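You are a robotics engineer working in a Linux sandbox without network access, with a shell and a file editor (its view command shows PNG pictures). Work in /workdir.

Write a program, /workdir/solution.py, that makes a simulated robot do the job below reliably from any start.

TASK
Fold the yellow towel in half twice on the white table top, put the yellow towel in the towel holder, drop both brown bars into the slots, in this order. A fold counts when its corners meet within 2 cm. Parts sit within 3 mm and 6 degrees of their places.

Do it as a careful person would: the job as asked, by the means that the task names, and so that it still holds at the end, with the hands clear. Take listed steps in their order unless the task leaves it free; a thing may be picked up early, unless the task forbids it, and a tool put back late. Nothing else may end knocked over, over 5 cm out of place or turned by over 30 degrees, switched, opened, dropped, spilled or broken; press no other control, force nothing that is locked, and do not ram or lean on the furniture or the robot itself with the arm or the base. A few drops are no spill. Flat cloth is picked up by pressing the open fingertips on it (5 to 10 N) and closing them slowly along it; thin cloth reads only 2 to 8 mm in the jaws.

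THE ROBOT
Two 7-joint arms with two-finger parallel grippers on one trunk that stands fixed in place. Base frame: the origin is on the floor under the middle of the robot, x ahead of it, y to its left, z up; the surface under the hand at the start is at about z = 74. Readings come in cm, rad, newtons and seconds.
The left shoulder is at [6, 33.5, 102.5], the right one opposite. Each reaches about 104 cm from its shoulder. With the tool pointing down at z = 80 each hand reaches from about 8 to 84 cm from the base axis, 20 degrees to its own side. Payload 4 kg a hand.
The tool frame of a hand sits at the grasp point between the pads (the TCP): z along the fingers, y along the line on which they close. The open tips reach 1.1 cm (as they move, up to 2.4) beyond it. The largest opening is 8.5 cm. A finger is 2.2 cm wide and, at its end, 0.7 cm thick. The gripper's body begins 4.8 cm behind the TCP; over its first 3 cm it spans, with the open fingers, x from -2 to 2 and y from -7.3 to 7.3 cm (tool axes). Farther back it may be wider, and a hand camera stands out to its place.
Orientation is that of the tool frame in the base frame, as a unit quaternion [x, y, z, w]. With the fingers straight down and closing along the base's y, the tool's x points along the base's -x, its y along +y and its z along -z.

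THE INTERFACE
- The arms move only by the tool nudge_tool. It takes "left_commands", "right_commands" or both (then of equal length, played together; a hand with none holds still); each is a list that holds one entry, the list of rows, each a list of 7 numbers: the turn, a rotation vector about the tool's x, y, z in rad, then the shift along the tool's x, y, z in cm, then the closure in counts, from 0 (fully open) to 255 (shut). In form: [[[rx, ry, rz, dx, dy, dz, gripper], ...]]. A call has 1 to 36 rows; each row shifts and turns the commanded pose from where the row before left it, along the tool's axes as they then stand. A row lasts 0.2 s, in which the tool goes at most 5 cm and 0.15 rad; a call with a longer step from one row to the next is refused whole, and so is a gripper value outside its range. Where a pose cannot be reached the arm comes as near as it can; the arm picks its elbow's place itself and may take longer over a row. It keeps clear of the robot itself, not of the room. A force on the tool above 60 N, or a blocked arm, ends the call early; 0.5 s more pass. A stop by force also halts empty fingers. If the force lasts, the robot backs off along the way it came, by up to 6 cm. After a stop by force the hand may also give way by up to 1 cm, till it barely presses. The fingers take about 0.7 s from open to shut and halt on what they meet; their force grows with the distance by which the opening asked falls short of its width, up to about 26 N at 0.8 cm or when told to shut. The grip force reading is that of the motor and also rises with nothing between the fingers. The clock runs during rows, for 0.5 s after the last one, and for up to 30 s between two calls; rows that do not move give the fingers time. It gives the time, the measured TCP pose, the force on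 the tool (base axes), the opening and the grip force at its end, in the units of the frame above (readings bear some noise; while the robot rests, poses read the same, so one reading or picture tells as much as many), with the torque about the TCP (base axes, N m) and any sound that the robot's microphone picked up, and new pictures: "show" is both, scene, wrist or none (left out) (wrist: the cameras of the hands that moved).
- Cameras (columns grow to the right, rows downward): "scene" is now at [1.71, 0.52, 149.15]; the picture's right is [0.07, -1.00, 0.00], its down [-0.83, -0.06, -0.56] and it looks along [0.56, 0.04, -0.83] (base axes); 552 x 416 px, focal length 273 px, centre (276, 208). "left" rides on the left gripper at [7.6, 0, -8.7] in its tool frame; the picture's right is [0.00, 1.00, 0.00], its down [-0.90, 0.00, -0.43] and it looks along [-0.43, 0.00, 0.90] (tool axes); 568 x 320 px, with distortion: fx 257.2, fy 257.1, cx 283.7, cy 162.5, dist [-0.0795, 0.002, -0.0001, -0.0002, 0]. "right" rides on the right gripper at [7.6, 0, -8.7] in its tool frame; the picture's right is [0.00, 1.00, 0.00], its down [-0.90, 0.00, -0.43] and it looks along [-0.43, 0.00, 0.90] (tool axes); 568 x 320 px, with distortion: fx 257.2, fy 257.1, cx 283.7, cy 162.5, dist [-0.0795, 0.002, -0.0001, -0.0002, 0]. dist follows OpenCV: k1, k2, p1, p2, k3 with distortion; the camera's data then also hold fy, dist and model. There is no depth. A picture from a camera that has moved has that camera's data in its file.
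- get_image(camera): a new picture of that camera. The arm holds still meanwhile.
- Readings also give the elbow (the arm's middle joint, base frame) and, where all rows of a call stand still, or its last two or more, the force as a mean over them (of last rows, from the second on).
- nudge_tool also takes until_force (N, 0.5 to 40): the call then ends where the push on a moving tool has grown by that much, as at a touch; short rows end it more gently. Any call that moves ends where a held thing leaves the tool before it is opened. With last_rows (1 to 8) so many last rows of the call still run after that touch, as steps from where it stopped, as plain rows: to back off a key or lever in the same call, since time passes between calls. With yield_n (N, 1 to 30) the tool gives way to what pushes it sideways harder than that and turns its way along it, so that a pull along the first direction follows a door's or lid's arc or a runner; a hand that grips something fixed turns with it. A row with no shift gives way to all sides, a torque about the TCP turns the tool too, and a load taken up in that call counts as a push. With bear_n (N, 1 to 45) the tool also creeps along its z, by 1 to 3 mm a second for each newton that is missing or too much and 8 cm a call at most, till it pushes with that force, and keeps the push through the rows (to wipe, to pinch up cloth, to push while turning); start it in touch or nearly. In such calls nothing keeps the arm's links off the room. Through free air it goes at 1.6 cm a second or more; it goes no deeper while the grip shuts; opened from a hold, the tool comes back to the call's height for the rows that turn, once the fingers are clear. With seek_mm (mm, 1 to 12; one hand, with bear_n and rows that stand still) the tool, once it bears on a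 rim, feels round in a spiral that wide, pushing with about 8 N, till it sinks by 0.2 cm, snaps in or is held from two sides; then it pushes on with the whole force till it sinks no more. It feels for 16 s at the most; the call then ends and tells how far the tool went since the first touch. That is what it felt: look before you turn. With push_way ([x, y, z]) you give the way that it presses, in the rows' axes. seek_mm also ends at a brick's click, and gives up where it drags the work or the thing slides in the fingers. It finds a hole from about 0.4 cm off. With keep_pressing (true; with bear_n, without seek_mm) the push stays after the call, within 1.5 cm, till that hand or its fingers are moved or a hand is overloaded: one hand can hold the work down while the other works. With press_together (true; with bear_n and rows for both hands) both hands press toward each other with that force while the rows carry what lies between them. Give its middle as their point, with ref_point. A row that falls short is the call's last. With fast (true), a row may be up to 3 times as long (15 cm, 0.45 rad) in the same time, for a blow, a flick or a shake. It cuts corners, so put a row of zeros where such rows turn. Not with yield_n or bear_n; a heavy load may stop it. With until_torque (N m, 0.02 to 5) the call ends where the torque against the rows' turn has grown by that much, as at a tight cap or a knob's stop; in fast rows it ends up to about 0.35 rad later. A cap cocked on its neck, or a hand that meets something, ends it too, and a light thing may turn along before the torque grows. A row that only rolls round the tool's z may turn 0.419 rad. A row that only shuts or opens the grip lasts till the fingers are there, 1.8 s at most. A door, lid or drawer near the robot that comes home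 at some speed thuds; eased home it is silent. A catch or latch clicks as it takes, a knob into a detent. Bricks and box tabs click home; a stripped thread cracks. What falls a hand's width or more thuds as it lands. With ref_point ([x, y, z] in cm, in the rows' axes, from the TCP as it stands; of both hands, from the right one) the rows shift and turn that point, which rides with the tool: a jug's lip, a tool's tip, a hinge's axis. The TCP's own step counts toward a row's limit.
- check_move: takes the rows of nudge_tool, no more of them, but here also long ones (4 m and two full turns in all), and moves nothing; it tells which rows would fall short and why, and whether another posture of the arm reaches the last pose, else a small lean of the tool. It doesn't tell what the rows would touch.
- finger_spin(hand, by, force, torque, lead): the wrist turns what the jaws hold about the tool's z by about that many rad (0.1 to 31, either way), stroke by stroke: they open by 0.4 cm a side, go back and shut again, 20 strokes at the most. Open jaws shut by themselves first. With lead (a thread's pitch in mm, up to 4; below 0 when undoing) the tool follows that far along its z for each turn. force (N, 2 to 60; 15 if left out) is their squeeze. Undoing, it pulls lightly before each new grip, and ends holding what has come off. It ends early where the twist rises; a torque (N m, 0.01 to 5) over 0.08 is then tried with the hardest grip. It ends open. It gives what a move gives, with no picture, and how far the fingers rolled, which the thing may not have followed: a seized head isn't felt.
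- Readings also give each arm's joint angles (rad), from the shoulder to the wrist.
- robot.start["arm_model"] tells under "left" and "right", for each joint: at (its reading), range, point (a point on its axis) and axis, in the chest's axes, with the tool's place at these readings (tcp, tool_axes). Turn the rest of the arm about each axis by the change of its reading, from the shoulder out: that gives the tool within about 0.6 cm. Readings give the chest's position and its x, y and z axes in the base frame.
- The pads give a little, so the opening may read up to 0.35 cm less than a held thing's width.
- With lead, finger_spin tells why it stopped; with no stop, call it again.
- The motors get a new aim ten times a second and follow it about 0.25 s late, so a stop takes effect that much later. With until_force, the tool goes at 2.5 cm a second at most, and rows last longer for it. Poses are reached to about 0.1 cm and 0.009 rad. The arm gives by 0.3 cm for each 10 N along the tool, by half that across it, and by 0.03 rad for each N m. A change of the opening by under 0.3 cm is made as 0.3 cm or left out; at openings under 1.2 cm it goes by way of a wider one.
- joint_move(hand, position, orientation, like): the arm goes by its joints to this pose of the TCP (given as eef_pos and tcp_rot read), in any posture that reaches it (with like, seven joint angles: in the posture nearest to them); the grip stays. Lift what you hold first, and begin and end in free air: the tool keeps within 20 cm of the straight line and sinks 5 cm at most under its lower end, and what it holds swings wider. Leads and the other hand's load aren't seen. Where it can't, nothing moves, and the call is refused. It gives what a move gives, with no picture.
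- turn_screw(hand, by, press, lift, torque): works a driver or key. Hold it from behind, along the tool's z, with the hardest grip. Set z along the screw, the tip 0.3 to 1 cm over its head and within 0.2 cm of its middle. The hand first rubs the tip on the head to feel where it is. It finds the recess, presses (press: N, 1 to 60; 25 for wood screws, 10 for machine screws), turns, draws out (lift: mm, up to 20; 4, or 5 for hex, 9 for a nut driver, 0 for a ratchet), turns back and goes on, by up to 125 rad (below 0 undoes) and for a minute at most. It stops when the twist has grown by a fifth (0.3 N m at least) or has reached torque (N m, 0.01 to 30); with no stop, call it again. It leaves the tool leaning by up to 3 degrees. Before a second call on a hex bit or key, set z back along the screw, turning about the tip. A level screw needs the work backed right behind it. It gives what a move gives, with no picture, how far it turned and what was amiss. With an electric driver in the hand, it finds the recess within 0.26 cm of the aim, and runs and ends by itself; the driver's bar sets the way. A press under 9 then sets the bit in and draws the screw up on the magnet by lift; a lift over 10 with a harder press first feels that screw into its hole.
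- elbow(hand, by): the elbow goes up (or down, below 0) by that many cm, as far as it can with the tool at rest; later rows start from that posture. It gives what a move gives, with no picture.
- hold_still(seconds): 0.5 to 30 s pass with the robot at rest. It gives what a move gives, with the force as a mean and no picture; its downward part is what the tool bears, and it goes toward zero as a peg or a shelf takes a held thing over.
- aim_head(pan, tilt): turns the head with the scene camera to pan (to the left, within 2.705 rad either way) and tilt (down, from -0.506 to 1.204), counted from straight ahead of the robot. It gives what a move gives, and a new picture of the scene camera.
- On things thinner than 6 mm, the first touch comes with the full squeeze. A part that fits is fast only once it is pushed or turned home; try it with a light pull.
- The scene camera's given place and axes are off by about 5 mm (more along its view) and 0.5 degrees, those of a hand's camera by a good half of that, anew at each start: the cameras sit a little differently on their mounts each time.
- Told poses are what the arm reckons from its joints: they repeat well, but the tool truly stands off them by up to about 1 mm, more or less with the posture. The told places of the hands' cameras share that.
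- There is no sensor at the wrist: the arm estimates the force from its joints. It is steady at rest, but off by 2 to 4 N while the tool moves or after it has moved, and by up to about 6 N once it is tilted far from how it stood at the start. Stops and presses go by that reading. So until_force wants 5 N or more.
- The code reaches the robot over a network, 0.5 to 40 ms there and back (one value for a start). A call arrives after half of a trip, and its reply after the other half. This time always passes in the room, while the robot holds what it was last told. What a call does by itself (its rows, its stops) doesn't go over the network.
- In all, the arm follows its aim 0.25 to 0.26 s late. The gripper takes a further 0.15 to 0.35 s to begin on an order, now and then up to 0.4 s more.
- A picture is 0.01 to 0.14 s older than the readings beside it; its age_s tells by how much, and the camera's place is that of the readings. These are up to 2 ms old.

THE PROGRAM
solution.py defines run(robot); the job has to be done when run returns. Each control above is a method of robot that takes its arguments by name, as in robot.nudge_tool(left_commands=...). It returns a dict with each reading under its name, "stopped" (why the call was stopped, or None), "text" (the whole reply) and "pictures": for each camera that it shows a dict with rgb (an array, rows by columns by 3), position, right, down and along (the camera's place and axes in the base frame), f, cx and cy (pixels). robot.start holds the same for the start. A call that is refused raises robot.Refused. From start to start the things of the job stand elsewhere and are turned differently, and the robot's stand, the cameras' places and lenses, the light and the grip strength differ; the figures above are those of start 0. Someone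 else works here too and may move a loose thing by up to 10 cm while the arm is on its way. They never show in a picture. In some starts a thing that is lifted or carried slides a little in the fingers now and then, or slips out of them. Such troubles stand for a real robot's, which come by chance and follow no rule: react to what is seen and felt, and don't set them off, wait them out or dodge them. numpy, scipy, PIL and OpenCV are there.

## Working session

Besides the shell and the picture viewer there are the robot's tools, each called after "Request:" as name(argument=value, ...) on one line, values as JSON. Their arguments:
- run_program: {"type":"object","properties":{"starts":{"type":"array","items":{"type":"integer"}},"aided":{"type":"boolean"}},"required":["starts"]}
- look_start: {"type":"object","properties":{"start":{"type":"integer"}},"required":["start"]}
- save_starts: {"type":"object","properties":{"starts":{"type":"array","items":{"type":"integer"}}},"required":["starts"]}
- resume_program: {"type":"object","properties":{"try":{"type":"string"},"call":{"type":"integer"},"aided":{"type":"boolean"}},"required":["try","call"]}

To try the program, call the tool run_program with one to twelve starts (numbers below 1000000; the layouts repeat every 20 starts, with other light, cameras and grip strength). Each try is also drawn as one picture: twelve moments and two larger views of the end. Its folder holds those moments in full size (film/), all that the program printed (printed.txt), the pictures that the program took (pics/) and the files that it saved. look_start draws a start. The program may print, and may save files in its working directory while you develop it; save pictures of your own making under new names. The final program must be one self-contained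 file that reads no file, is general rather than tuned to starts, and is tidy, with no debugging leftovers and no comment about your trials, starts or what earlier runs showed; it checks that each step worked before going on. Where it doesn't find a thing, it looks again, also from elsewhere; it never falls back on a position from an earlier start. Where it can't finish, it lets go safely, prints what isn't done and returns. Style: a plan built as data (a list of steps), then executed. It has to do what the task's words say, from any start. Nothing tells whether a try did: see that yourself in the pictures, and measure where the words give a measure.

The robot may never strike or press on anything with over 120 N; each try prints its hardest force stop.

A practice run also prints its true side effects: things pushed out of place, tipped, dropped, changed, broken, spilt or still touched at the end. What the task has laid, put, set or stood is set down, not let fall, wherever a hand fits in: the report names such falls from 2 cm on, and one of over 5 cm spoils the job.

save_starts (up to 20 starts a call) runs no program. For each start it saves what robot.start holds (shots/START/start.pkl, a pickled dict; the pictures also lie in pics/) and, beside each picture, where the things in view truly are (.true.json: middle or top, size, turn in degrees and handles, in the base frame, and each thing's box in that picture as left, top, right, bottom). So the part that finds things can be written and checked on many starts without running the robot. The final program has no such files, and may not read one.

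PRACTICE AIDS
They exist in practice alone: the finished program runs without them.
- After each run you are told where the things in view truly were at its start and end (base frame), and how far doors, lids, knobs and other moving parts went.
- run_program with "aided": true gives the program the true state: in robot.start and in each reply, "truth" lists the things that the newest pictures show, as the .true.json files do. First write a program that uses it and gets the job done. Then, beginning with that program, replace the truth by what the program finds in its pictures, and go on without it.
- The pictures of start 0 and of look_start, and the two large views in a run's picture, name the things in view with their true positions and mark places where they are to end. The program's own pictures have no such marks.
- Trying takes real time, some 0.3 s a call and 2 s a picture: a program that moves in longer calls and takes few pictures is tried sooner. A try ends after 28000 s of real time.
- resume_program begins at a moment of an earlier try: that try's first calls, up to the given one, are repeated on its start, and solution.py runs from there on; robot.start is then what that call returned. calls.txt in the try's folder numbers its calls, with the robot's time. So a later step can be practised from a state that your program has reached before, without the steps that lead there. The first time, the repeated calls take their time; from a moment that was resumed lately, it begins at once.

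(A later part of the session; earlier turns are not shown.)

Request:
run_program(starts=[32,33,34,35,36,37,38,39,44,45,49,50], aided=true)

```text
start 32: the program ran to its end; ended at 206 s after 102 calls; force stops 0; side effects: none; picture: runs/056_start32/film.png
truly, at the start (base frame, cm): yellow towel middle [55.0, 3.5, 74.1], its own corners [[69.6, 24.3, 74.1], [40.4, 24.3, 74.1], [40.4, -17.1, 74.1], [69.7, -17.4, 74.1]], 99% lying open; white table top top [68.5, -16.5, 74.0], turned 90.0 degrees; towel holder top [54.0, 40.5, 74.8], turned 90.0 degrees; holder bar middle [62.2, -23.7, 75.0], turned 174.0 degrees; holder bar middle [50.9, -30.8, 75.0], turned 169.0 degrees; teal mailer left inner wall middle [48.5, -38.8, 74.1], turned to 0.0 degrees (shut 90.0, open 0.0); teal mailer left wall top middle [48.5, -41.7, 74.1], turned to 0.0 degrees (shut 90.0, open 0.0); towel holder middle [54.0, 40.5, 77.0], turned -90.0 degrees; teal mailer left outer wall middle [48.5, -44.7, 74.1], turned to -0.0 degrees (shut 90.0, open 0.0); teal mailer left back ear middle [56.4, -45.4, 74.1], turned to 0.0 degrees (shut 90.0, open 0.0); teal mailer left front ear middle [40.6, -45.4, 74.1], turned to -0.0 degrees (shut 90.0, open 0.0); teal mailer left lid wing middle [64.6, -46.6, 74.1], turned to 0.0 degrees (shut 90.0, open 0.0)
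truly, at the end (base frame, cm): yellow towel middle [54.0, 42.9, 75.6], its own corners [[43.8, 48.8, 75.6], [44.4, 49.0, 74.9], [44.5, 50.3, 75.0], [44.5, 50.4, 75.2]], 24% lying open; towel holder top [54.0, 40.5, 74.8], turned 90.0 degrees; towel holder middle [54.0, 40.5, 77.0], turned -90.0 degrees
truly, parts that move: teal mailer left inner wall turns from 90 (shut) to 0 (open) degrees: 0 at the start, 0 to 0 on the way, 0 at the end; teal mailer left wall top turns from 90 (shut) to 0 (open) degrees: 0 at the start, 0 to 0 on the way, 0 at the end; teal mailer left outer wall turns from 90 (shut) to 0 (open) degrees: -0 at the start, -0 to -0 on the way, -0 at the end; teal mailer left back ear turns from 90 (shut) to 0 (open) degrees: 0 at the start, 0 to 0 on the way, 0 at the end; teal mailer left front ear turns from 90 (shut) to 0 (open) degrees: -0 at the start, -0 to -0 on the way, -0 at the end; teal mailer left lid wing turns from 90 (shut) to 0 (open) degrees: 0 at the start, 0 to 0 on the way, 0 at the end; teal mailer front wall turns from 90 (shut) to 0 (open) degrees: 0 at the start, 0 to 0 on the way, 0 at the end; teal mailer right front ear turns from 90 (shut) to 0 (open) degrees: -0 at the start, -0 to -0 on the way, -0 at the end
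Done.

start 33: the program ran to its end; ended at 205 s after 102 calls; force stops 0; side effects: none; picture: runs/056_start33/film.png
truly, at the start (base frame, cm): yellow towel middle [55.1, -5.0, 74.1], its own corners [[71.3, 14.7, 74.1], [42.1, 16.8, 74.1], [39.0, -24.5, 74.1], [68.2, -26.9, 74.1]], 100% lying open; white table top top [63.5, -26.5, 74.0], turned 90.0 degrees; towel holder top [49.0, 30.5, 74.8], turned 90.0 degrees; holder bar middle [43.9, -32.1, 75.0], turned 178.0 degrees; holder bar middle [52.3, -42.3, 75.0], turned 153.0 degrees; towel holder middle [49.0, 30.5, 77.0], turned -90.0 degrees; teal mailer left inner wall middle [43.5, -48.8, 74.1], turned to 0.0 degrees (shut 90.0, open 0.0); teal mailer left wall top middle [43.5, -51.7, 74.1], turned to 0.0 degrees (shut 90.0, open 0.0); teal mailer left back ear middle [51.4, -55.4, 74.1], turned to 0.0 degrees (shut 90.0, open 0.0); teal mailer left outer wall middle [43.5, -54.7, 74.1], turned to -0.0 degrees (shut 90.0, open 0.0); teal mailer left lid wing middle [59.6, -56.6, 74.1], turned to 0.0 degrees (shut 90.0, open 0.0); teal mailer left front ear middle [35.6, -55.4, 74.1], turned to -0.0 degrees (shut 90.0, open 0.0)
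truly, at the end (base frame, cm): yellow towel middle [49.2, 32.6, 75.5], its own corners [[38.4, 37.9, 75.0], [39.4, 39.5, 74.9], [39.4, 39.4, 75.1], [40.2, 39.4, 75.3]], 24% lying open; towel holder top [49.0, 30.5, 74.8], turned 90.0 degrees; teal mailer right front ear middle [35.6, -76.6, 74.1], turned to -0.0 degrees (shut 90.0, open 0.0); teal mailer front wall middle [35.5, -66.0, 74.1], turned to 0.0 degrees (shut 90.0, open 0.0); towel holder middle [49.0, 30.5, 77.0], turned -90.0 degrees; teal mailer right outer wall middle [43.5, -77.2, 74.1], turned to -0.0 degrees (shut 90.0, open 0.0); teal mailer right wall top middle [43.5, -80.2, 74.1], turned to 0.0 degrees (shut 90.0, open 0.0); teal mailer right inner wall middle [43.5, -83.1, 74.1], turned to 0.0 degrees (shut 90.0, open 0.0)
truly, parts that move: teal mailer left inner wall turns from 90 (shut) to 0 (open) degrees: 0 at the start, 0 to 0 on the way, 0 at the end; teal mailer left wall top turns from 90 (shut) to 0 (open) degrees: 0 at the start, 0 to 0 on the way, 0 at the end; teal mailer left back ear turns from 90 (shut) to 0 (open) degrees: 0 at the start, 0 to 0 on the way, 0 at the end; teal mailer left outer wall turns from 90 (shut) to 0 (open) degrees: -0 at the start, -0 to -0 on the way, -0 at the end; teal mailer left lid wing turns from 90 (shut) to 0 (open) degrees: 0 at the start, 0 to 0 on the way, 0 at the end; teal mailer left front ear turns from 90 (shut) to 0 (open) degrees: -0 at the start, -0 to -0 on the way, -0 at the end; teal mailer front wall turns from 90 (shut) to 0 (open) degrees: 0 at the start, 0 to 0 on the way, 0 at the end; teal mailer back wall turns from 90 (shut) to 0 (open) degrees: -0 at the start, -0 to -0 on the way, -0 at the end
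Done.

start 34: the program ran to its end; ended at 217 s after 102 calls; force stops 0; side effects: none; picture: runs/056_start34/film.png
truly, at the start (base frame, cm): yellow towel middle [55.0, -1.2, 74.1], its own corners [[72.2, 17.6, 74.1], [43.1, 21.3, 74.1], [37.9, -19.8, 74.1], [66.9, -23.7, 74.1]], 100% lying open; white table top top [63.5, -21.5, 74.0], turned 90.0 degrees; towel holder top [49.0, 35.5, 74.8], turned 90.0 degrees; holder bar middle [47.3, -28.1, 75.0], turned -175.0 degrees; holder bar middle [59.0, -37.7, 75.0], turned 164.0 degrees; teal mailer left inner wall middle [43.5, -43.8, 74.1], turned to 0.0 degrees (shut 90.0, open 0.0); towel holder middle [49.0, 35.5, 77.0], turned -90.0 degrees; teal mailer left wall top middle [43.5, -46.7, 74.1], turned to 0.0 degrees (shut 90.0, open 0.0); teal mailer left outer wall middle [43.5, -49.7, 74.1], turned to -0.0 degrees (shut 90.0, open 0.0); teal mailer left back ear middle [51.4, -50.4, 74.1], turned to 0.0 degrees (shut 90.0, open 0.0); teal mailer left front ear middle [35.6, -50.4, 74.1], turned to -0.0 degrees (shut 90.0, open 0.0); teal mailer left lid wing middle [59.6, -51.6, 74.1], turned to 0.0 degrees (shut 90.0, open 0.0)
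truly, at the end (base frame, cm): yellow towel middle [48.5, 37.6, 75.4], its own corners [[37.9, 43.7, 75.4], [38.2, 43.7, 74.9], [38.3, 43.4, 75.1], [38.1, 43.6, 75.2]], 24% lying open; towel holder top [49.0, 35.5, 74.8], turned 90.0 degrees; teal mailer right front ear middle [35.6, -71.6, 74.1], turned to -0.0 degrees (shut 90.0, open 0.0); teal mailer front wall middle [35.5, -61.0, 74.1], turned to 0.0 degrees (shut 90.0, open 0.0); towel holder middle [49.0, 35.5, 77.0], turned -90.0 degrees; teal mailer right inner wall middle [43.5, -78.1, 74.1], turned to 0.0 degrees (shut 90.0, open 0.0); teal mailer right wall top middle [43.5, -75.2, 74.1], turned to 0.0 degrees (shut 90.0, open 0.0)
truly, parts that move: teal mailer left inner wall turns from 90 (shut) to 0 (open) degrees: 0 at the start, 0 to 0 on the way, 0 at the end; teal mailer left wall top turns from 90 (shut) to 0 (open) degrees: 0 at the start, 0 to 0 on the way, 0 at the end; teal mailer left outer wall turns from 90 (shut) to 0 (open) degrees: -0 at the start, -0 to -0 on the way, -0 at the end; teal mailer left back ear turns from 90 (shut) to 0 (open) degrees: 0 at the start, 0 to 0 on the way, 0 at the end; teal mailer left front ear turns from 90 (shut) to 0 (open) degrees: -0 at the start, -0 to -0 on the way, -0 at the end; teal mailer left lid wing turns from 90 (shut) to 0 (open) degrees: 0 at the start, 0 to 0 on the way, 0 at the end; teal mailer front wall turns from 90 (shut) to 0 (open) degrees: 0 at the start, 0 to 0 on the way, 0 at the end; teal mailer right front ear turns from 90 (shut) to 0 (open) degrees: -0 at the start, -0 to -0 on the way, -0 at the end
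Done.

start 35: the program ran to its end; ended at 213 s after 102 calls; force stops 0; side effects: none; picture: runs/056_start35/film.png
truly, at the start (base frame, cm): yellow towel middle [53.8, 6.5, 74.1], its own corners [[68.4, 27.3, 74.1], [39.2, 27.3, 74.1], [39.2, -14.1, 74.1], [68.5, -14.4, 74.1]], 100% lying open; white table top top [63.5, -16.5, 74.0], turned 90.0 degrees; towel holder top [49.0, 40.5, 74.8], turned 90.0 degrees; holder bar middle [49.8, -19.5, 75.0], turned -179.0 degrees; holder bar middle [53.5, -28.3, 75.0], turned 12.0 degrees; towel holder middle [49.0, 40.5, 77.0], turned -90.0 degrees; teal mailer left inner wall middle [43.5, -38.8, 74.1], turned to 0.0 degrees (shut 90.0, open 0.0)
truly, at the end (base frame, cm): yellow towel middle [49.3, 42.6, 75.6], its own corners [[39.1, 48.7, 75.5], [39.3, 48.8, 74.9], [40.2, 50.0, 75.0], [40.1, 50.2, 75.2]], 23% lying open; towel holder top [49.0, 40.5, 74.8], turned 90.0 degrees; teal mailer right front ear middle [35.6, -66.6, 74.1], turned to -0.0 degrees (shut 90.0, open 0.0); towel holder middle [49.0, 40.5, 77.0], turned -90.0 degrees; teal mailer front wall middle [35.5, -56.0, 74.1], turned to 0.0 degrees (shut 90.0, open 0.0); teal mailer right inner wall middle [43.5, -73.2, 74.1], turned to 0.0 degrees (shut 90.0, open 0.0)
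truly, parts that move: teal mailer left inner wall turns from 90 (shut) to 0 (open) degrees: 0 at the start, 0 to 0 on the way, 0 at the end; teal mailer front wall turns from 90 (shut) to 0 (open) degrees: 0 at the start, 0 to 0 on the way, 0 at the end; teal mailer right front ear turns from 90 (shut) to 0 (open) degrees: -0 at the start, -0 to -0 on the way, -0 at the end; teal mailer right outer wall turns from 90 (shut) to 0 (open) degrees: -0 at the start, -0 to -0 on the way, -0 at the end; teal mailer left front ear turns from 90 (shut) to 0 (open) degrees: -0 at the start, -0 to -0 on the way, -0 at the end; teal mailer right wall top turns from 90 (shut) to 0 (open) degrees: 0 at the start, 0 to 0 on the way, 0 at the end; teal mailer left outer wall turns from 90 (shut) to 0 (open) degrees: -0 at the start, -0 to -0 on the way, -0 at the end; teal mailer back wall turns from 90 (shut) to 0 (open) degrees: -0 at the start, -0 to -0 on the way, -0 at the end
Done.

start 36: the program ran to its end; ended at 164 s after 75 calls; force stops 0; side effects: none; picture: runs/056_start36/film.png
truly, at the start (base frame, cm): yellow towel middle [43.5, 0.1, 74.1], its own corners [[58.2, 20.9, 74.1], [28.9, 20.9, 74.1], [28.8, -20.4, 74.1], [58.1, -20.8, 74.1]], 99% lying open; white table top top [58.5, -21.5, 74.0], turned 90.0 degrees; towel holder top [44.0, 35.5, 74.8], turned 90.0 degrees; holder bar middle [53.2, -25.1, 75.0], turned 180.0 degrees; holder bar middle [56.6, -37.9, 75.0], turned 20.0 degrees; towel holder middle [44.0, 35.5, 77.0], turned -90.0 degrees; teal mailer left inner wall middle [38.5, -43.8, 74.1], turned to 0.0 degrees (shut 90.0, open 0.0); teal mailer left wall top middle [38.5, -46.7, 74.1], turned to 0.0 degrees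 (shut 90.0, open 0.0); teal mailer left back ear middle [46.4, -50.4, 74.1], turned to 0.0 degrees (shut 90.0, open 0.0); teal mailer left lid wing middle [54.6, -51.6, 74.1], turned to 0.0 degrees (shut 90.0, open 0.0); teal mailer left outer wall middle [38.5, -49.7, 74.1], turned to -0.0 degrees (shut 90.0, open 0.0)
truly, at the end (base frame, cm): yellow towel middle [53.3, 9.5, 75.0], its own corners [[39.2, 14.7, 74.2], [40.0, 14.8, 74.1], [52.4, 8.2, 74.1], [59.3, 18.3, 74.1]], 32% lying open; white table top top [58.5, -21.5, 74.0], turned 90.0 degrees; towel holder top [44.0, 35.5, 74.8], turned 90.0 degrees; holder bar middle [53.2, -25.1, 75.0], turned 180.0 degrees; teal mailer right front ear middle [30.6, -71.6, 74.1], turned to -0.0 degrees (shut 90.0, open 0.0); teal mailer front wall middle [30.5, -61.0, 74.1], turned to 0.0 degrees (shut 90.0, open 0.0); towel holder middle [44.0, 35.5, 77.0], turned -90.0 degrees; teal mailer right inner wall middle [38.5, -78.2, 74.1], turned to 0.0 degrees (shut 90.0, open 0.0); teal mailer right wall top middle [38.5, -75.2, 74.1], turned to 0.0 degrees (shut 90.0, open 0.0); teal mailer right outer wall middle [38.5, -72.2, 74.1], turned to -0.0 degrees (shut 90.0, open 0.0); teal mailer left front ear middle [30.6, -50.4, 74.1], turned to -0.0 degrees (shut 90.0, open 0.0); teal mailer middle [38.5, -61.0, 74.1], turned -90.0 degrees
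truly, parts that move: teal mailer left inner wall turns from 90 (shut) to 0 (open) degrees: 0 at the start, 0 to 0 on the way, 0 at the end; teal mailer left wall top turns from 90 (shut) to 0 (open) degrees: 0 at the start, 0 to 0 on the way, 0 at the end; teal mailer left back ear turns from 90 (shut) to 0 (open) degrees: 0 at the start, 0 to 0 on the way, 0 at the end; teal mailer left lid wing turns from 90 (shut) to 0 (open) degrees: 0 at the start, 0 to 0 on the way, 0 at the end; teal mailer left outer wall turns from 90 (shut) to 0 (open) degrees: -0 at the start, -0 to -0 on the way, -0 at the end; teal mailer front wall turns from 90 (shut) to 0 (open) degrees: 0 at the start, 0 to 0 on the way, 0 at the end; teal mailer left front ear turns from 90 (shut) to 0 (open) degrees: -0 at the start, -0 to -0 on the way, -0 at the end; teal mailer back wall turns from 90 (shut) to 0 (open) degrees: -0 at the start, -0 to -0 on the way, -0 at the end
Not done: fold the towel in half again; put the towel in the holder

start 37: the program ran to its end; ended at 206 s after 102 calls; force stops 0; side effects: none; picture: runs/056_start37/film.png
truly, at the start (base frame, cm): yellow towel middle [51.5, -1.2, 74.1], its own corners [[61.2, 22.3, 74.1], [32.8, 15.8, 74.1], [41.8, -24.5, 74.1], [70.4, -18.3, 74.1]], 100% lying open; white table top top [58.5, -21.5, 74.0], turned 90.0 degrees; towel holder top [44.0, 35.5, 74.8], turned 90.0 degrees; holder bar middle [52.3, -28.3, 75.0], turned 177.0 degrees; holder bar middle [44.3, -38.2, 75.0], turned 167.0 degrees; towel holder middle [44.0, 35.5, 77.0], turned -90.0 degrees; teal mailer left inner wall middle [38.5, -43.8, 74.1], turned to 0.0 degrees (shut 90.0, open 0.0)
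truly, at the end (base frame, cm): yellow towel middle [44.3, 37.5, 75.5], its own corners [[34.2, 43.9, 75.4], [34.5, 43.5, 74.9], [35.5, 45.1, 75.0], [35.3, 45.3, 75.2]], 23% lying open; towel holder top [44.0, 35.5, 74.8], turned 90.0 degrees; teal mailer right front ear middle [30.6, -71.6, 74.1], turned to -0.0 degrees (shut 90.0, open 0.0); teal mailer front wall middle [30.5, -61.0, 74.1], turned to 0.0 degrees (shut 90.0, open 0.0); teal mailer right inner wall middle [38.5, -78.2, 74.1], turned to 0.0 degrees (shut 90.0, open 0.0); towel holder middle [44.0, 35.5, 77.0], turned -90.0 degrees; teal mailer right wall top middle [38.5, -75.2, 74.1], turned to 0.0 degrees (shut 90.0, open 0.0); teal mailer right outer wall middle [38.5, -72.3, 74.1], turned to -0.0 degrees (shut 90.0, open 0.0); teal mailer middle [38.5, -61.0, 74.1], turned -90.0 degrees
truly, parts that move: teal mailer left inner wall turns from 90 (shut) to 0 (open) degrees: 0 at the start, 0 to 0 on the way, 0 at the end; teal mailer front wall turns from 90 (shut) to 0 (open) degrees: 0 at the start, 0 to 0 on the way, 0 at the end; teal mailer left outer wall turns from 90 (shut) to 0 (open) degrees: -0 at the start, -0 to -0 on the way, -0 at the end; teal mailer left front ear turns from 90 (shut) to 0 (open) degrees: -0 at the start, -0 to -0 on the way, -0 at the end; teal mailer back wall turns from 90 (shut) to 0 (open) degrees: -0 at the start, -0 to -0 on the way, -0 at the end; teal mailer left wall top turns from 90 (shut) to 0 (open) degrees: 0 at the start, 0 to 0 on the way, 0 at the end; teal mailer left back ear turns from 90 (shut) to 0 (open) degrees: 0 at the start, 0 to 0 on the way, 0 at the end; teal mailer right outer wall turns from 90 (shut) to 0 (open) degrees: -0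 at the start, -0 to -0 on the way, -0 at the end
Done.

start 38: the program ran to its end; ended at 213 s after 102 calls; force stops 0; side effects: none; picture: runs/056_start38/film.png
truly, at the start (base frame, cm): yellow towel middle [38.2, 4.9, 74.1], its own corners [[54.9, 24.1, 74.1], [25.8, 27.1, 74.1], [21.5, -14.0, 74.1], [50.6, -17.4, 74.1]], 100% lying open; white table top top [53.5, -16.5, 74.0], turned 90.0 degrees; towel holder top [39.0, 40.5, 74.8], turned 90.0 degrees; holder bar middle [48.7, -23.0, 75.0], turned 176.0 degrees; holder bar middle [47.7, -30.1, 75.0], turned -177.0 degrees; towel holder middle [39.0, 40.5, 77.0], turned -90.0 degrees; teal mailer left inner wall middle [33.5, -38.8, 74.1], turned to 0.0 degrees (shut 90.0, open 0.0); teal mailer left lid wing middle [49.6, -46.6, 74.1], turned to 0.0 degrees (shut 90.0, open 0.0); teal mailer left back ear middle [41.4, -45.4, 74.1], turned to 0.0 degrees (shut 90.0, open 0.0); teal mailer left wall top middle [33.5, -41.8, 74.1], turned to 0.0 degrees (shut 90.0, open 0.0); teal mailer left outer wall middle [33.5, -44.7, 74.1], turned to -0.0 degrees (shut 90.0, open 0.0)
truly, at the end (base frame, cm): yellow towel middle [38.8, 42.4, 75.4], its own corners [[28.8, 48.6, 75.5], [28.4, 47.5, 74.9], [28.9, 49.7, 74.9], [29.8, 50.1, 75.1]], 26% lying open; towel holder top [39.0, 40.5, 74.8], turned 90.0 degrees; teal mailer right front ear middle [25.6, -66.6, 74.1], turned to -0.0 degrees (shut 90.0, open 0.0); teal mailer right inner wall middle [33.5, -73.2, 74.1], turned to 0.0 degrees (shut 90.0, open 0.0); teal mailer right wall top middle [33.5, -70.2, 74.1], turned to 0.0 degrees (shut 90.0, open 0.0); teal mailer right outer wall middle [33.5, -67.2, 74.1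], turned to -0.0 degrees (shut 90.0, open 0.0); filter lever middle [28.6, -101.0, 74.9], turned -120.0 degrees; sesame brittle packet middle [38.5, -83.2, 75.3], turned -2.0 degrees; towel holder middle [39.0, 40.5, 77.0], turned -90.0 degrees; teal mailer middle [33.5, -56.0, 74.1], turned -90.0 degrees
truly, parts that move: teal mailer left inner wall turns from 90 (shut) to 0 (open) degrees: 0 at the start, 0 to 0 on the way, 0 at the end; teal mailer left lid wing turns from 90 (shut) to 0 (open) degrees: 0 at the start, 0 to 0 on the way, 0 at the end; teal mailer left back ear turns from 90 (shut) to 0 (open) degrees: 0 at the start, 0 to 0 on the way, 0 at the end; teal mailer left wall top turns from 90 (shut) to 0 (open) degrees: 0 at the start, 0 to 0 on the way, 0 at the end; teal mailer left outer wall turns from 90 (shut) to 0 (open) degrees: -0 at the start, -0 to -0 on the way, -0 at the end; teal mailer back wall turns from 90 (shut) to 0 (open) degrees: -0 at the start, -0 to -0 on the way, -0 at the end; teal mailer right outer wall turns from 90 (shut) to 0 (open) degrees: -0 at the start, -0 to -0 on the way, -0 at the end; teal mailer right back ear turns from 90 (shut) to 0 (open) degrees: 0 at the start, 0 to 0 on the way, 0 at the end
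Done.

start 39: the program ran to its end; ended at 208 s after 102 calls; force stops 0; side effects: none; picture: runs/056_start39/film.png
truly, at the start (base frame, cm): yellow towel middle [51.5, -7.7, 74.1], its own corners [[64.4, 14.3, 74.1], [35.2, 11.8, 74.1], [38.6, -29.4, 74.1], [67.8, -27.3, 74.1]], 100% lying open; white table top top [68.5, -26.5, 74.0], turned 90.0 degrees; towel holder top [54.0, 30.5, 74.8], turned 90.0 degrees; holder bar middle [63.5, -36.1, 75.0], turned 171.0 degrees; holder bar middle [63.6, -43.4, 75.0], turned -178.0 degrees; towel holder middle [54.0, 30.5, 77.0], turned -90.0 degrees; teal mailer left inner wall middle [48.5, -48.8, 74.1], turned to 0.0 degrees (shut 90.0, open 0.0); teal mailer left wall top middle [48.5, -51.7, 74.1], turned to 0.0 degrees (shut 90.0, open 0.0); teal mailer left outer wall middle [48.5, -54.7, 74.1], turned to -0.0 degrees (shut 90.0, open 0.0)
truly, at the end (base frame, cm): yellow towel middle [54.5, 32.3, 75.6], its own corners [[44.2, 38.7, 75.4], [44.7, 38.5, 75.0], [45.5, 40.1, 75.1], [45.4, 40.1, 75.3]], 23% lying open; towel holder top [54.0, 30.5, 74.8], turned 90.0 degrees; towel holder middle [54.0, 30.5, 77.0], turned -90.0 degrees; teal mailer right front ear middle [40.6, -76.6, 74.1], turned to -0.0 degrees (shut 90.0, open 0.0); teal mailer front wall middle [40.5, -66.0, 74.1], turned to 0.0 degrees (shut 90.0, open 0.0)
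truly, parts that move: teal mailer left inner wall turns from 90 (shut) to 0 (open) degrees: 0 at the start, 0 to 0 on the way, 0 at the end; teal mailer left wall top turns from 90 (shut) to 0 (open) degrees: 0 at the start, 0 to 0 on the way, 0 at the end; teal mailer left outer wall turns from 90 (shut) to 0 (open) degrees: -0 at the start, -0 to -0 on the way, -0 at the end; teal mailer left front ear turns from 90 (shut) to 0 (open) degrees: -0 at the start, -0 to -0 on the way, -0 at the end; teal mailer front wall turns from 90 (shut) to 0 (open) degrees: 0 at the start, 0 to 0 on the way, 0 at the end; teal mailer right front ear turns from 90 (shut) to 0 (open) degrees: -0 at the start, -0 to -0 on the way, -0 at the end; teal mailer left back ear turns from 90 (shut) to 0 (open) degrees: 0 at the start, 0 to 0 on the way, 0 at the end; teal mailer back wall turns from 90 (shut) to 0 (open) degrees: -0 at the start, -0 to -0 on the way, -0 at the end
Done.

start 44: the program ran to its end; ended at 163 s after 75 calls; force stops 0; side effects: none; picture: runs/056_start44/film.png
truly, at the start (base frame, cm): yellow towel middle [45.0, -6.5, 74.1], its own corners [[59.6, 14.3, 74.1], [30.4, 14.3, 74.1], [30.4, -27.1, 74.1], [59.7, -27.4, 74.1]], 99% lying open; white table top top [58.5, -26.5, 74.0], turned 90.0 degrees; towel holder top [44.0, 30.5, 74.8], turned 90.0 degrees; holder bar middle [41.3, -28.9, 75.0], turned 180.0 degrees; holder bar middle [40.6, -39.2, 75.0], turned 151.0 degrees; towel holder middle [44.0, 30.5, 77.0], turned -90.0 degrees; teal mailer left inner wall middle [38.5, -48.8, 74.1], turned to 0.0 degrees (shut 90.0, open 0.0); teal mailer left wall top middle [38.5, -51.7, 74.1], turned to 0.0 degrees (shut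 90.0, open 0.0)
truly, at the end (base frame, cm): yellow towel middle [52.7, 4.8, 75.1], its own corners [[39.0, 9.8, 74.2], [39.8, 9.9, 74.1], [52.9, 3.5, 74.8], [52.3, 16.0, 74.1]], 32% lying open; white table top top [58.5, -26.5, 74.0], turned 90.0 degrees; towel holder top [44.0, 30.5, 74.8], turned 90.0 degrees; holder bar middle [41.3, -28.9, 75.0], turned 180.0 degrees; holder bar middle [40.6, -39.2, 75.0], turned 151.0 degrees; teal mailer right front ear middle [30.6, -76.6, 74.1], turned to -0.0 degrees (shut 90.0, open 0.0); teal mailer front wall middle [30.5, -66.0, 74.1], turned to 0.0 degrees (shut 90.0, open 0.0); towel holder middle [44.0, 30.5, 77.0], turned -90.0 degrees; teal mailer right outer wall middle [38.5, -77.2, 74.1], turned to -0.0 degrees (shut 90.0, open 0.0); teal mailer right wall top middle [38.5, -80.2, 74.1], turned to 0.0 degrees (shut 90.0, open 0.0); teal mailer right inner wall middle [38.5, -83.2, 74.1], turned to 0.0 degrees (shut 90.0, open 0.0); teal mailer middle [38.5, -66.0, 74.1], turned -90.0 degrees
truly, parts that move: teal mailer left inner wall turns from 90 (shut) to 0 (open) degrees: 0 at the start, 0 to 0 on the way, 0 at the end; teal mailer left wall top turns from 90 (shut) to 0 (open) degrees: 0 at the start, 0 to 0 on the way, 0 at the end; teal mailer left outer wall turns from 90 (shut) to 0 (open) degrees: -0 at the start, -0 to -0 on the way, -0 at the end; teal mailer left front ear turns from 90 (shut) to 0 (open) degrees: -0 at the start, -0 to -0 on the way, -0 at the end; teal mailer front wall turns from 90 (shut) to 0 (open) degrees: 0 at the start, 0 to 0 on the way, 0 at the end; teal mailer left back ear turns from 90 (shut) to 0 (open) degrees: 0 at the start, 0 to 0 on the way, 0 at the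 end; teal mailer back wall turns from 90 (shut) to 0 (open) degrees: -0 at the start, -0 to -0 on the way, -0 at the end; teal mailer left lid wing turns from 90 (shut) to 0 (open) degrees: 0 at the start, 0 to 0 on the way, 0 at the end
Not done: fold the towel in half again; put the towel in the holder

start 45: the program ran to its end; ended at 159 s after 75 calls; force stops 0; side effects: none; picture: runs/056_start45/film.png
truly, at the start (base frame, cm): yellow towel middle [50.0, 3.5, 74.1], its own corners [[64.7, 24.3, 74.1], [35.4, 24.3, 74.1], [35.3, -17.1, 74.1], [64.6, -17.4, 74.1]], 99% lying open; white table top top [63.5, -16.5, 74.0], turned 90.0 degrees; towel holder top [49.0, 40.5, 74.8], turned 90.0 degrees; holder bar middle [42.3, -20.3, 75.0], turned -175.0 degrees; holder bar middle [54.1, -27.4, 75.0], turned -167.0 degrees; towel holder middle [49.0, 40.5, 77.0], turned -90.0 degrees; teal mailer left inner wall middle [43.5, -38.8, 74.1], turned to 0.0 degrees (shut 90.0, open 0.0)
truly, at the end (base frame, cm): yellow towel middle [52.9, 14.3, 74.7], its own corners [[39.1, 19.5, 74.4], [39.8, 19.6, 74.1], [52.1, 14.4, 74.1], [51.0, 22.1, 74.1]], 31% lying open; white table top top [63.5, -16.5, 74.0], turned 90.0 degrees; towel holder top [49.0, 40.5, 74.8], turned 90.0 degrees; holder bar middle [42.3, -20.3, 75.0], turned -175.0 degrees; holder bar middle [54.1, -27.4, 75.0], turned -167.0 degrees; teal mailer right front ear middle [35.6, -66.6, 74.1], turned to -0.0 degrees (shut 90.0, open 0.0); towel holder middle [49.0, 40.5, 77.0], turned -90.0 degrees; teal mailer front wall middle [35.5, -56.0, 74.1], turned to 0.0 degrees (shut 90.0, open 0.0); teal mailer right inner wall middle [43.5, -73.2, 74.1], turned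 to 0.0 degrees (shut 90.0, open 0.0)
truly, parts that move: teal mailer left inner wall turns from 90 (shut) to 0 (open) degrees: 0 at the start, 0 to 0 on the way, 0 at the end; teal mailer front wall turns from 90 (shut) to 0 (open) degrees: 0 at the start, 0 to 0 on the way, 0 at the end; teal mailer right front ear turns from 90 (shut) to 0 (open) degrees: -0 at the start, -0 to -0 on the way, -0 at the end; teal mailer right outer wall turns from 90 (shut) to 0 (open) degrees: -0 at the start, -0 to -0 on the way, -0 at the end; teal mailer left front ear turns from 90 (shut) to 0 (open) degrees: -0 at the start, -0 to -0 on the way, -0 at the end; teal mailer right wall top turns from 90 (shut) to 0 (open) degrees: 0 at the start, 0 to 0 on the way, 0 at the end; teal mailer left outer wall turns from 90 (shut) to 0 (open) degrees: -0 at the start, -0 to -0 on the way, -0 at the end; teal mailer back wall turns from 90 (shut) to 0 (open) degrees: -0 at the start, -0 to -0 on the way, -0 at the end
Not done: fold the towel in half again; put the towel in the holder

start 49: the program ran to its end; ended at 212 s after 102 calls; force stops 0; side effects: none; picture: runs/056_start49/film.png
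truly, at the start (base frame, cm): yellow towel middle [43.0, -4.9, 74.1], its own corners [[57.6, 16.0, 74.1], [28.3, 15.8, 74.1], [28.4, -25.6, 74.1], [57.7, -25.7, 74.1]], 99% lying open; white table top top [58.5, -26.5, 74.0], turned 90.0 degrees; towel holder top [44.0, 30.5, 74.8], turned 90.0 degrees; holder bar middle [38.5, -34.3, 75.0], turned -172.0 degrees; holder bar middle [43.5, -41.4, 75.0], turned -4.0 degrees; towel holder middle [44.0, 30.5, 77.0], turned -90.0 degrees; teal mailer left inner wall middle [38.5, -48.8, 74.1], turned to 0.0 degrees (shut 90.0, open 0.0); teal mailer left wall top middle [38.5, -51.7, 74.1], turned to 0.0 degrees (shut 90.0, open 0.0); teal mailer left back ear middle [46.4, -55.4, 74.1], turned to 0.0 degrees (shut 90.0, open 0.0); teal mailer left outer wall middle [38.5, -54.7, 74.1], turned to -0.0 degrees (shut 90.0, open 0.0); teal mailer left lid wing middle [54.6, -56.6, 74.1], turned to 0.0 degrees (shut 90.0, open 0.0); teal mailer left front ear middle [30.6, -55.4, 74.1], turned to -0.0 degrees (shut 90.0, open 0.0)
truly, at the end (base frame, cm): yellow towel middle [44.2, 32.1, 75.4], its own corners [[33.9, 38.6, 75.5], [34.5, 38.7, 75.0], [35.6, 40.1, 74.9], [34.7, 40.2, 75.2]], 26% lying open; towel holder top [44.0, 30.5, 74.8], turned 90.0 degrees; teal mailer right front ear middle [30.6, -76.6, 74.1], turned to -0.0 degrees (shut 90.0, open 0.0); teal mailer front wall middle [30.5, -66.0, 74.1], turned to 0.0 degrees (shut 90.0, open 0.0); towel holder middle [44.0, 30.5, 77.0], turned -90.0 degrees; teal mailer right outer wall middle [38.5, -77.2, 74.1], turned to -0.0 degrees (shut 90.0, open 0.0); teal mailer right wall top middle [38.5, -80.2, 74.1], turned to 0.0 degrees (shut 90.0, open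 0.0); teal mailer right inner wall middle [38.5, -83.2, 74.1], turned to 0.0 degrees (shut 90.0, open 0.0); teal mailer middle [38.5, -66.0, 74.1], turned -90.0 degrees
truly, parts that move: teal mailer left inner wall turns from 90 (shut) to 0 (open) degrees: 0 at the start, 0 to 0 on the way, 0 at the end; teal mailer left wall top turns from 90 (shut) to 0 (open) degrees: 0 at the start, 0 to 0 on the way, 0 at the end; teal mailer left back ear turns from 90 (shut) to 0 (open) degrees: 0 at the start, 0 to 0 on the way, 0 at the end; teal mailer left outer wall turns from 90 (shut) to 0 (open) degrees: -0 at the start, -0 to -0 on the way, -0 at the end; teal mailer left lid wing turns from 90 (shut) to 0 (open) degrees: 0 at the start, 0 to 0 on the way, 0 at the end; teal mailer left front ear turns from 90 (shut) to 0 (open) degrees: -0 at the start, -0 to -0 on the way, -0 at the end; teal mailer front wall turns from 90 (shut) to 0 (open) degrees: 0 at the start, 0 to 0 on the way, 0 at the end; teal mailer back wall turns from 90 (shut) to 0 (open) degrees: -0 at the start, -0 to -0 on the way, -0 at the end
Done.

start 50: the program ran to its end; ended at 157 s after 75 calls; force stops 0; side effects: none; picture: runs/056_start50/film.png
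truly, at the start (base frame, cm): yellow towel middle [49.3, -10.2, 74.1], its own corners [[62.6, 11.5, 74.1], [33.4, 9.6, 74.1], [36.0, -31.7, 74.1], [65.3, -30.1, 74.1]], 100% lying open; white table top top [63.5, -31.5, 74.0], turned 90.0 degrees; towel holder top [49.0, 25.5, 74.8], turned 90.0 degrees; holder bar middle [46.4, -37.8, 75.0], turned -172.0 degrees; holder bar middle [46.1, -45.5, 75.0], turned -175.0 degrees; towel holder middle [49.0, 25.5, 77.0], turned -90.0 degrees; teal mailer left inner wall middle [43.5, -53.8, 74.1], turned to 0.0 degrees (shut 90.0, open 0.0); teal mailer left wall top middle [43.5, -56.7, 74.1], turned to 0.0 degrees (shut 90.0, open 0.0); teal mailer left outer wall middle [43.5, -59.7, 74.1], turned to -0.0 degrees (shut 90.0, open 0.0); teal mailer left back ear middle [51.4, -60.4, 74.1], turned to 0.0 degrees (shut 90.0, open 0.0)
truly, at the end (base frame, cm): yellow towel middle [52.3, -0.6, 74.7], its own corners [[39.1, 4.8, 74.3], [39.7, 4.8, 74.1], [52.2, -0.5, 74.1], [52.2, 9.8, 74.1]], 32% lying open; white table top top [63.5, -31.5, 74.0], turned 90.0 degrees; towel holder top [49.0, 25.5, 74.8], turned 90.0 degrees; holder bar middle [46.4, -37.8, 75.0], turned -172.0 degrees; holder bar middle [46.1, -45.5, 75.0], turned -175.0 degrees; teal mailer right front ear middle [35.6, -81.6, 74.1], turned to -0.0 degrees (shut 90.0, open 0.0); teal mailer front wall middle [35.5, -71.0, 74.1], turned to 0.0 degrees (shut 90.0, open 0.0); towel holder middle [49.0, 25.5, 77.0], turned -90.0 degrees; teal mailer right outer wall middle [43.5, -82.2, 74.1], turned to -0.0 degrees (shut 90.0, open 0.0)
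truly, parts that move: teal mailer left inner wall turns from 90 (shut) to 0 (open) degrees: 0 at the start, 0 to 0 on the way, 0 at the end; teal mailer left wall top turns from 90 (shut) to 0 (open) degrees: 0 at the start, 0 to 0 on the way, 0 at the end; teal mailer left outer wall turns from 90 (shut) to 0 (open) degrees: -0 at the start, -0 to -0 on the way, -0 at the end; teal mailer left back ear turns from 90 (shut) to 0 (open) degrees: 0 at the start, 0 to 0 on the way, 0 at the end; teal mailer left front ear turns from 90 (shut) to 0 (open) degrees: -0 at the start, -0 to -0 on the way, -0 at the end; teal mailer front wall turns from 90 (shut) to 0 (open) degrees: 0 at the start, 0 to 0 on the way, 0 at the end; teal mailer back wall turns from 90 (shut) to 0 (open) degrees: -0 at the start, -0 to -0 on the way, -0 at the end; teal mailer right front ear turns from 90 (shut) to 0 (open) degrees: -0 at the start, -0 to -0 on the way, -0 at the end
Not done: fold the towel in half again; put the towel in the holder
```

```bash
cd /workdir; python3 t17.py 056; grep -h "PRINT\|STOP" runs/056*/log.txt | cut -c1-140 | sort | uniq -c
```

```text
056_start32 #0 t=0 find the holder
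    F1 lat R -0.02 L  0.04 in 1.5 1.5 g0.28/0.32 take [1.8 1.6 2.4 1.7] far [0.4 -0.5] near [1.0 -0.2] skew 0.4
    F2 lat R -0.04/ 0.32 L -0.04 in 2.4/1.7 g0.39/0.37 take [1.6 2.0 2.0 1.3] y [0.7 0.7 -0.8] x [0.5 1.1 0.4] M 1.7
    T  in [1.7 1.4 0.6 1.2] len [7.0 6.2 7.7 7.7] g0.69/0.85 take [0.1 -0.6 -0.5 -0.5] y [1.6 1.5 0.2] x [0.7 0.7 0.6] M 1.8
056_start33 #0 t=0 find the holder
    F1 lat R -0.02 L -0.12 in 1.4 1.4 g0.31/0.29 take [1.9 1.6 1.9 1.5] far [0.5 0.1] near [0.6 0.5] skew 0.2
    F2 lat R  0.10/-0.20 L  0.10 in 2.3/1.7 g0.39/0.44 take [1.7 1.8 1.7 1.5] y [0.2 0.1 -0.5] x [0.9 0.7 0.7] M 1.0
    T  in [1.7 1.0 1.0 0.8] len [7.2 6.7 7.3 7.4] g0.65/0.83 take [0.1 0.1 0.0 -0.0] y [1.5 1.5 1.6] x [1.8 1.0 1.0] M 2.4
056_start34 #0 t=0 find the holder
    F1 lat R -0.23 L -0.28 in 1.3 1.6 g0.23/0.23 take [1.9 1.6 2.0 1.5] far [0.3 -0.1] near [0.8 0.2] skew 0.1
    F2 lat R -0.13/-0.18 L -0.13 in 2.2/1.7 g0.23/0.48 take [1.6 1.6 1.6 1.5] y [-0.1 -0.1 -1.1] x [0.2 0.7 0.4] M 1.3
    T  in [1.5 1.1 0.8 1.3] len [7.6 6.5 7.5 7.5] g0.85/0.71 take [0.5 0.4 0.6 0.6] y [-0.1 -0.3 0.0] x [0.2 0.4 0.3] M 0.6
056_start35 #0 t=0 find the holder
    F1 lat R  0.02 L -0.07 in 1.4 1.6 g0.29/0.29 take [1.9 1.5 2.0 1.6] far [0.3 -0.3] near [1.0 0.0] skew 0.0
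    F2 lat R -0.04/ 0.11 L -0.04 in 2.3/1.7 g0.36/0.36 take [1.6 1.7 1.8 1.4] y [0.4 0.3 -1.6] x [0.5 0.8 -0.1] M 2.1
    T  in [1.1 1.2 0.3 0.6] len [7.4 5.8 7.7 7.8] g0.84/0.76 take [0.5 -0.8 -0.7 -0.7] y [1.5 1.3 0.1] x [1.0 1.1 0.2] M 1.8
056_start36 #0 t=0 find the holder
    F1 lat R -0.25 L -0.23 in 1.4 1.5 g0.29/0.29 take [1.9 1.5 1.7 1.5] far [0.2 0.0] near [0.7 0.5] skew 0.2
    F2 lat R -0.12/-0.36 L -0.12 in 2.2/1.8 g0.86/0.32 take [1.7 1.9 1.5 1.0] y [3.6 -6.5 0.1] x [20.1 13.2 0.8] M 20.4
056_start37 #0 t=0 find the holder
    F1 lat R  0.00 L -0.07 in 1.5 1.4 g0.30/0.22 take [1.9 1.4 1.9 1.5] far [0.2 -0.3] near [1.2 0.1] skew 0.1
    F2 lat R  0.00/ 0.11 L  0.00 in 2.4/1.7 g0.33/0.37 take [1.6 1.8 1.7 1.4] y [0.5 0.4 -1.7] x [0.6 1.2 0.0] M 2.4
    T  in [1.4 1.5 0.2 0.8] len [7.5 5.8 7.9 8.0] g0.78/0.67 take [0.3 -0.4 -0.4 -0.3] y [1.4 1.2 -0.4] x [1.1 1.3 0.3] M 2.0
056_start38 #0 t=0 find the holder
    F1 lat R -0.16 L -0.02 in 1.5 1.6 g0.28/0.28 take [1.8 1.5 1.9 1.7] far [0.2 -0.2] near [1.0 0.2] skew -0.2
    F2 lat R  0.03/ 0.03 L  0.03 in 2.2/1.6 g0.38/0.32 take [1.4 2.1 2.0 1.3] y [0.5 0.1 -2.0] x [0.7 0.5 -0.4] M 2.7
    T  in [1.3 1.7 0.8 0.6] len [7.2 5.2 7.3 7.7] g0.59/0.73 take [0.1 -0.4 -0.3 -0.4] y [1.5 1.1 -1.1] x [1.0 0.1 -0.4] M 3.0
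056_start39 #0 t=0 find the holder
    F1 lat R -0.08 L -0.06 in 1.5 1.5 g0.28/0.28 take [1.8 1.5 1.9 1.6] far [0.4 -0.4] near [1.2 -0.1] skew 0.2
    F2 lat R -0.04/ 0.21 L -0.04 in 2.3/1.5 g0.44/0.37 take [1.6 1.8 1.9 1.4] y [0.6 0.6 -0.9] x [0.6 1.1 0.2] M 1.8
    T  in [1.4 1.2 0.3 0.8] len [7.1 6.2 7.7 7.7] g0.48/0.85 take [0.1 -0.2 -0.2 -0.2] y [1.4 1.4 -0.2] x [1.2 1.3 0.5] M 1.9
056_start44 #0 t=0 find the holder
    F1 lat R -0.13 L -0.13 in 1.4 1.5 g0.29/0.26 take [1.8 1.6 1.9 1.6] far [0.3 -0.4] near [1.4 0.1] skew 0.4
    F2 lat R -0.01/ 0.14 L -0.01 in 2.3/1.4 g0.29/0.29 take [1.7 1.8 1.7 1.3] y [6.2 -6.3 0.1] x [13.3 13.9 0.8] M 15.3
056_start45 #0 t=0 find the holder
    F1 lat R  0.08 L -0.07 in 1.7 1.5 g0.29/0.29 take [1.9 1.5 1.9 1.6] far [0.1 -0.6] near [1.2 -0.1] skew -0.5
    F2 lat R  0.08/ 0.42 L  0.08 in 2.3/1.7 g0.50/0.25 take [1.3 2.0 1.9 0.8] y [2.6 -5.1 0.1] x [11.9 13.0 0.7] M 14.0
056_start49 #0 t=0 find the holder
    F1 lat R -0.02 L -0.09 in 1.7 1.3 g0.27/0.27 take [2.1 1.5 1.9 1.5] far [0.4 -0.3] near [1.2 0.0] skew 0.2
    F2 lat R -0.05/ 0.10 L -0.05 in 2.5/1.7 g0.23/0.35 take [1.5 1.9 1.8 1.4] y [0.3 -0.2 -2.0] x [0.4 1.3 0.0] M 2.3
    T  in [1.6 1.7 0.3 1.2] len [7.2 5.2 7.0 7.5] g0.51/1.17 take [-0.1 -0.1 -0.2 -0.3] y [1.6 1.5 0.1] x [0.8 1.7 0.6] M 2.3
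056_start50 #0 t=0 find the holder
    F1 lat R  0.04 L -0.09 in 1.5 1.5 g0.28/0.28 take [1.8 1.7 1.9 1.6] far [0.2 -0.4] near [1.1 0.0] skew 0.1
    F2 lat R -0.00/ 0.19 L -0.00 in 2.3/1.6 g0.35/0.25 take [1.6 1.8 1.2 0.5] y [5.0 -5.3 0.0] x [13.1 13.1 0.6] M 14.1
      8   PRINT Done.
      4   PRINT Not done: fold the towel in half again; put the towel in the holder
```

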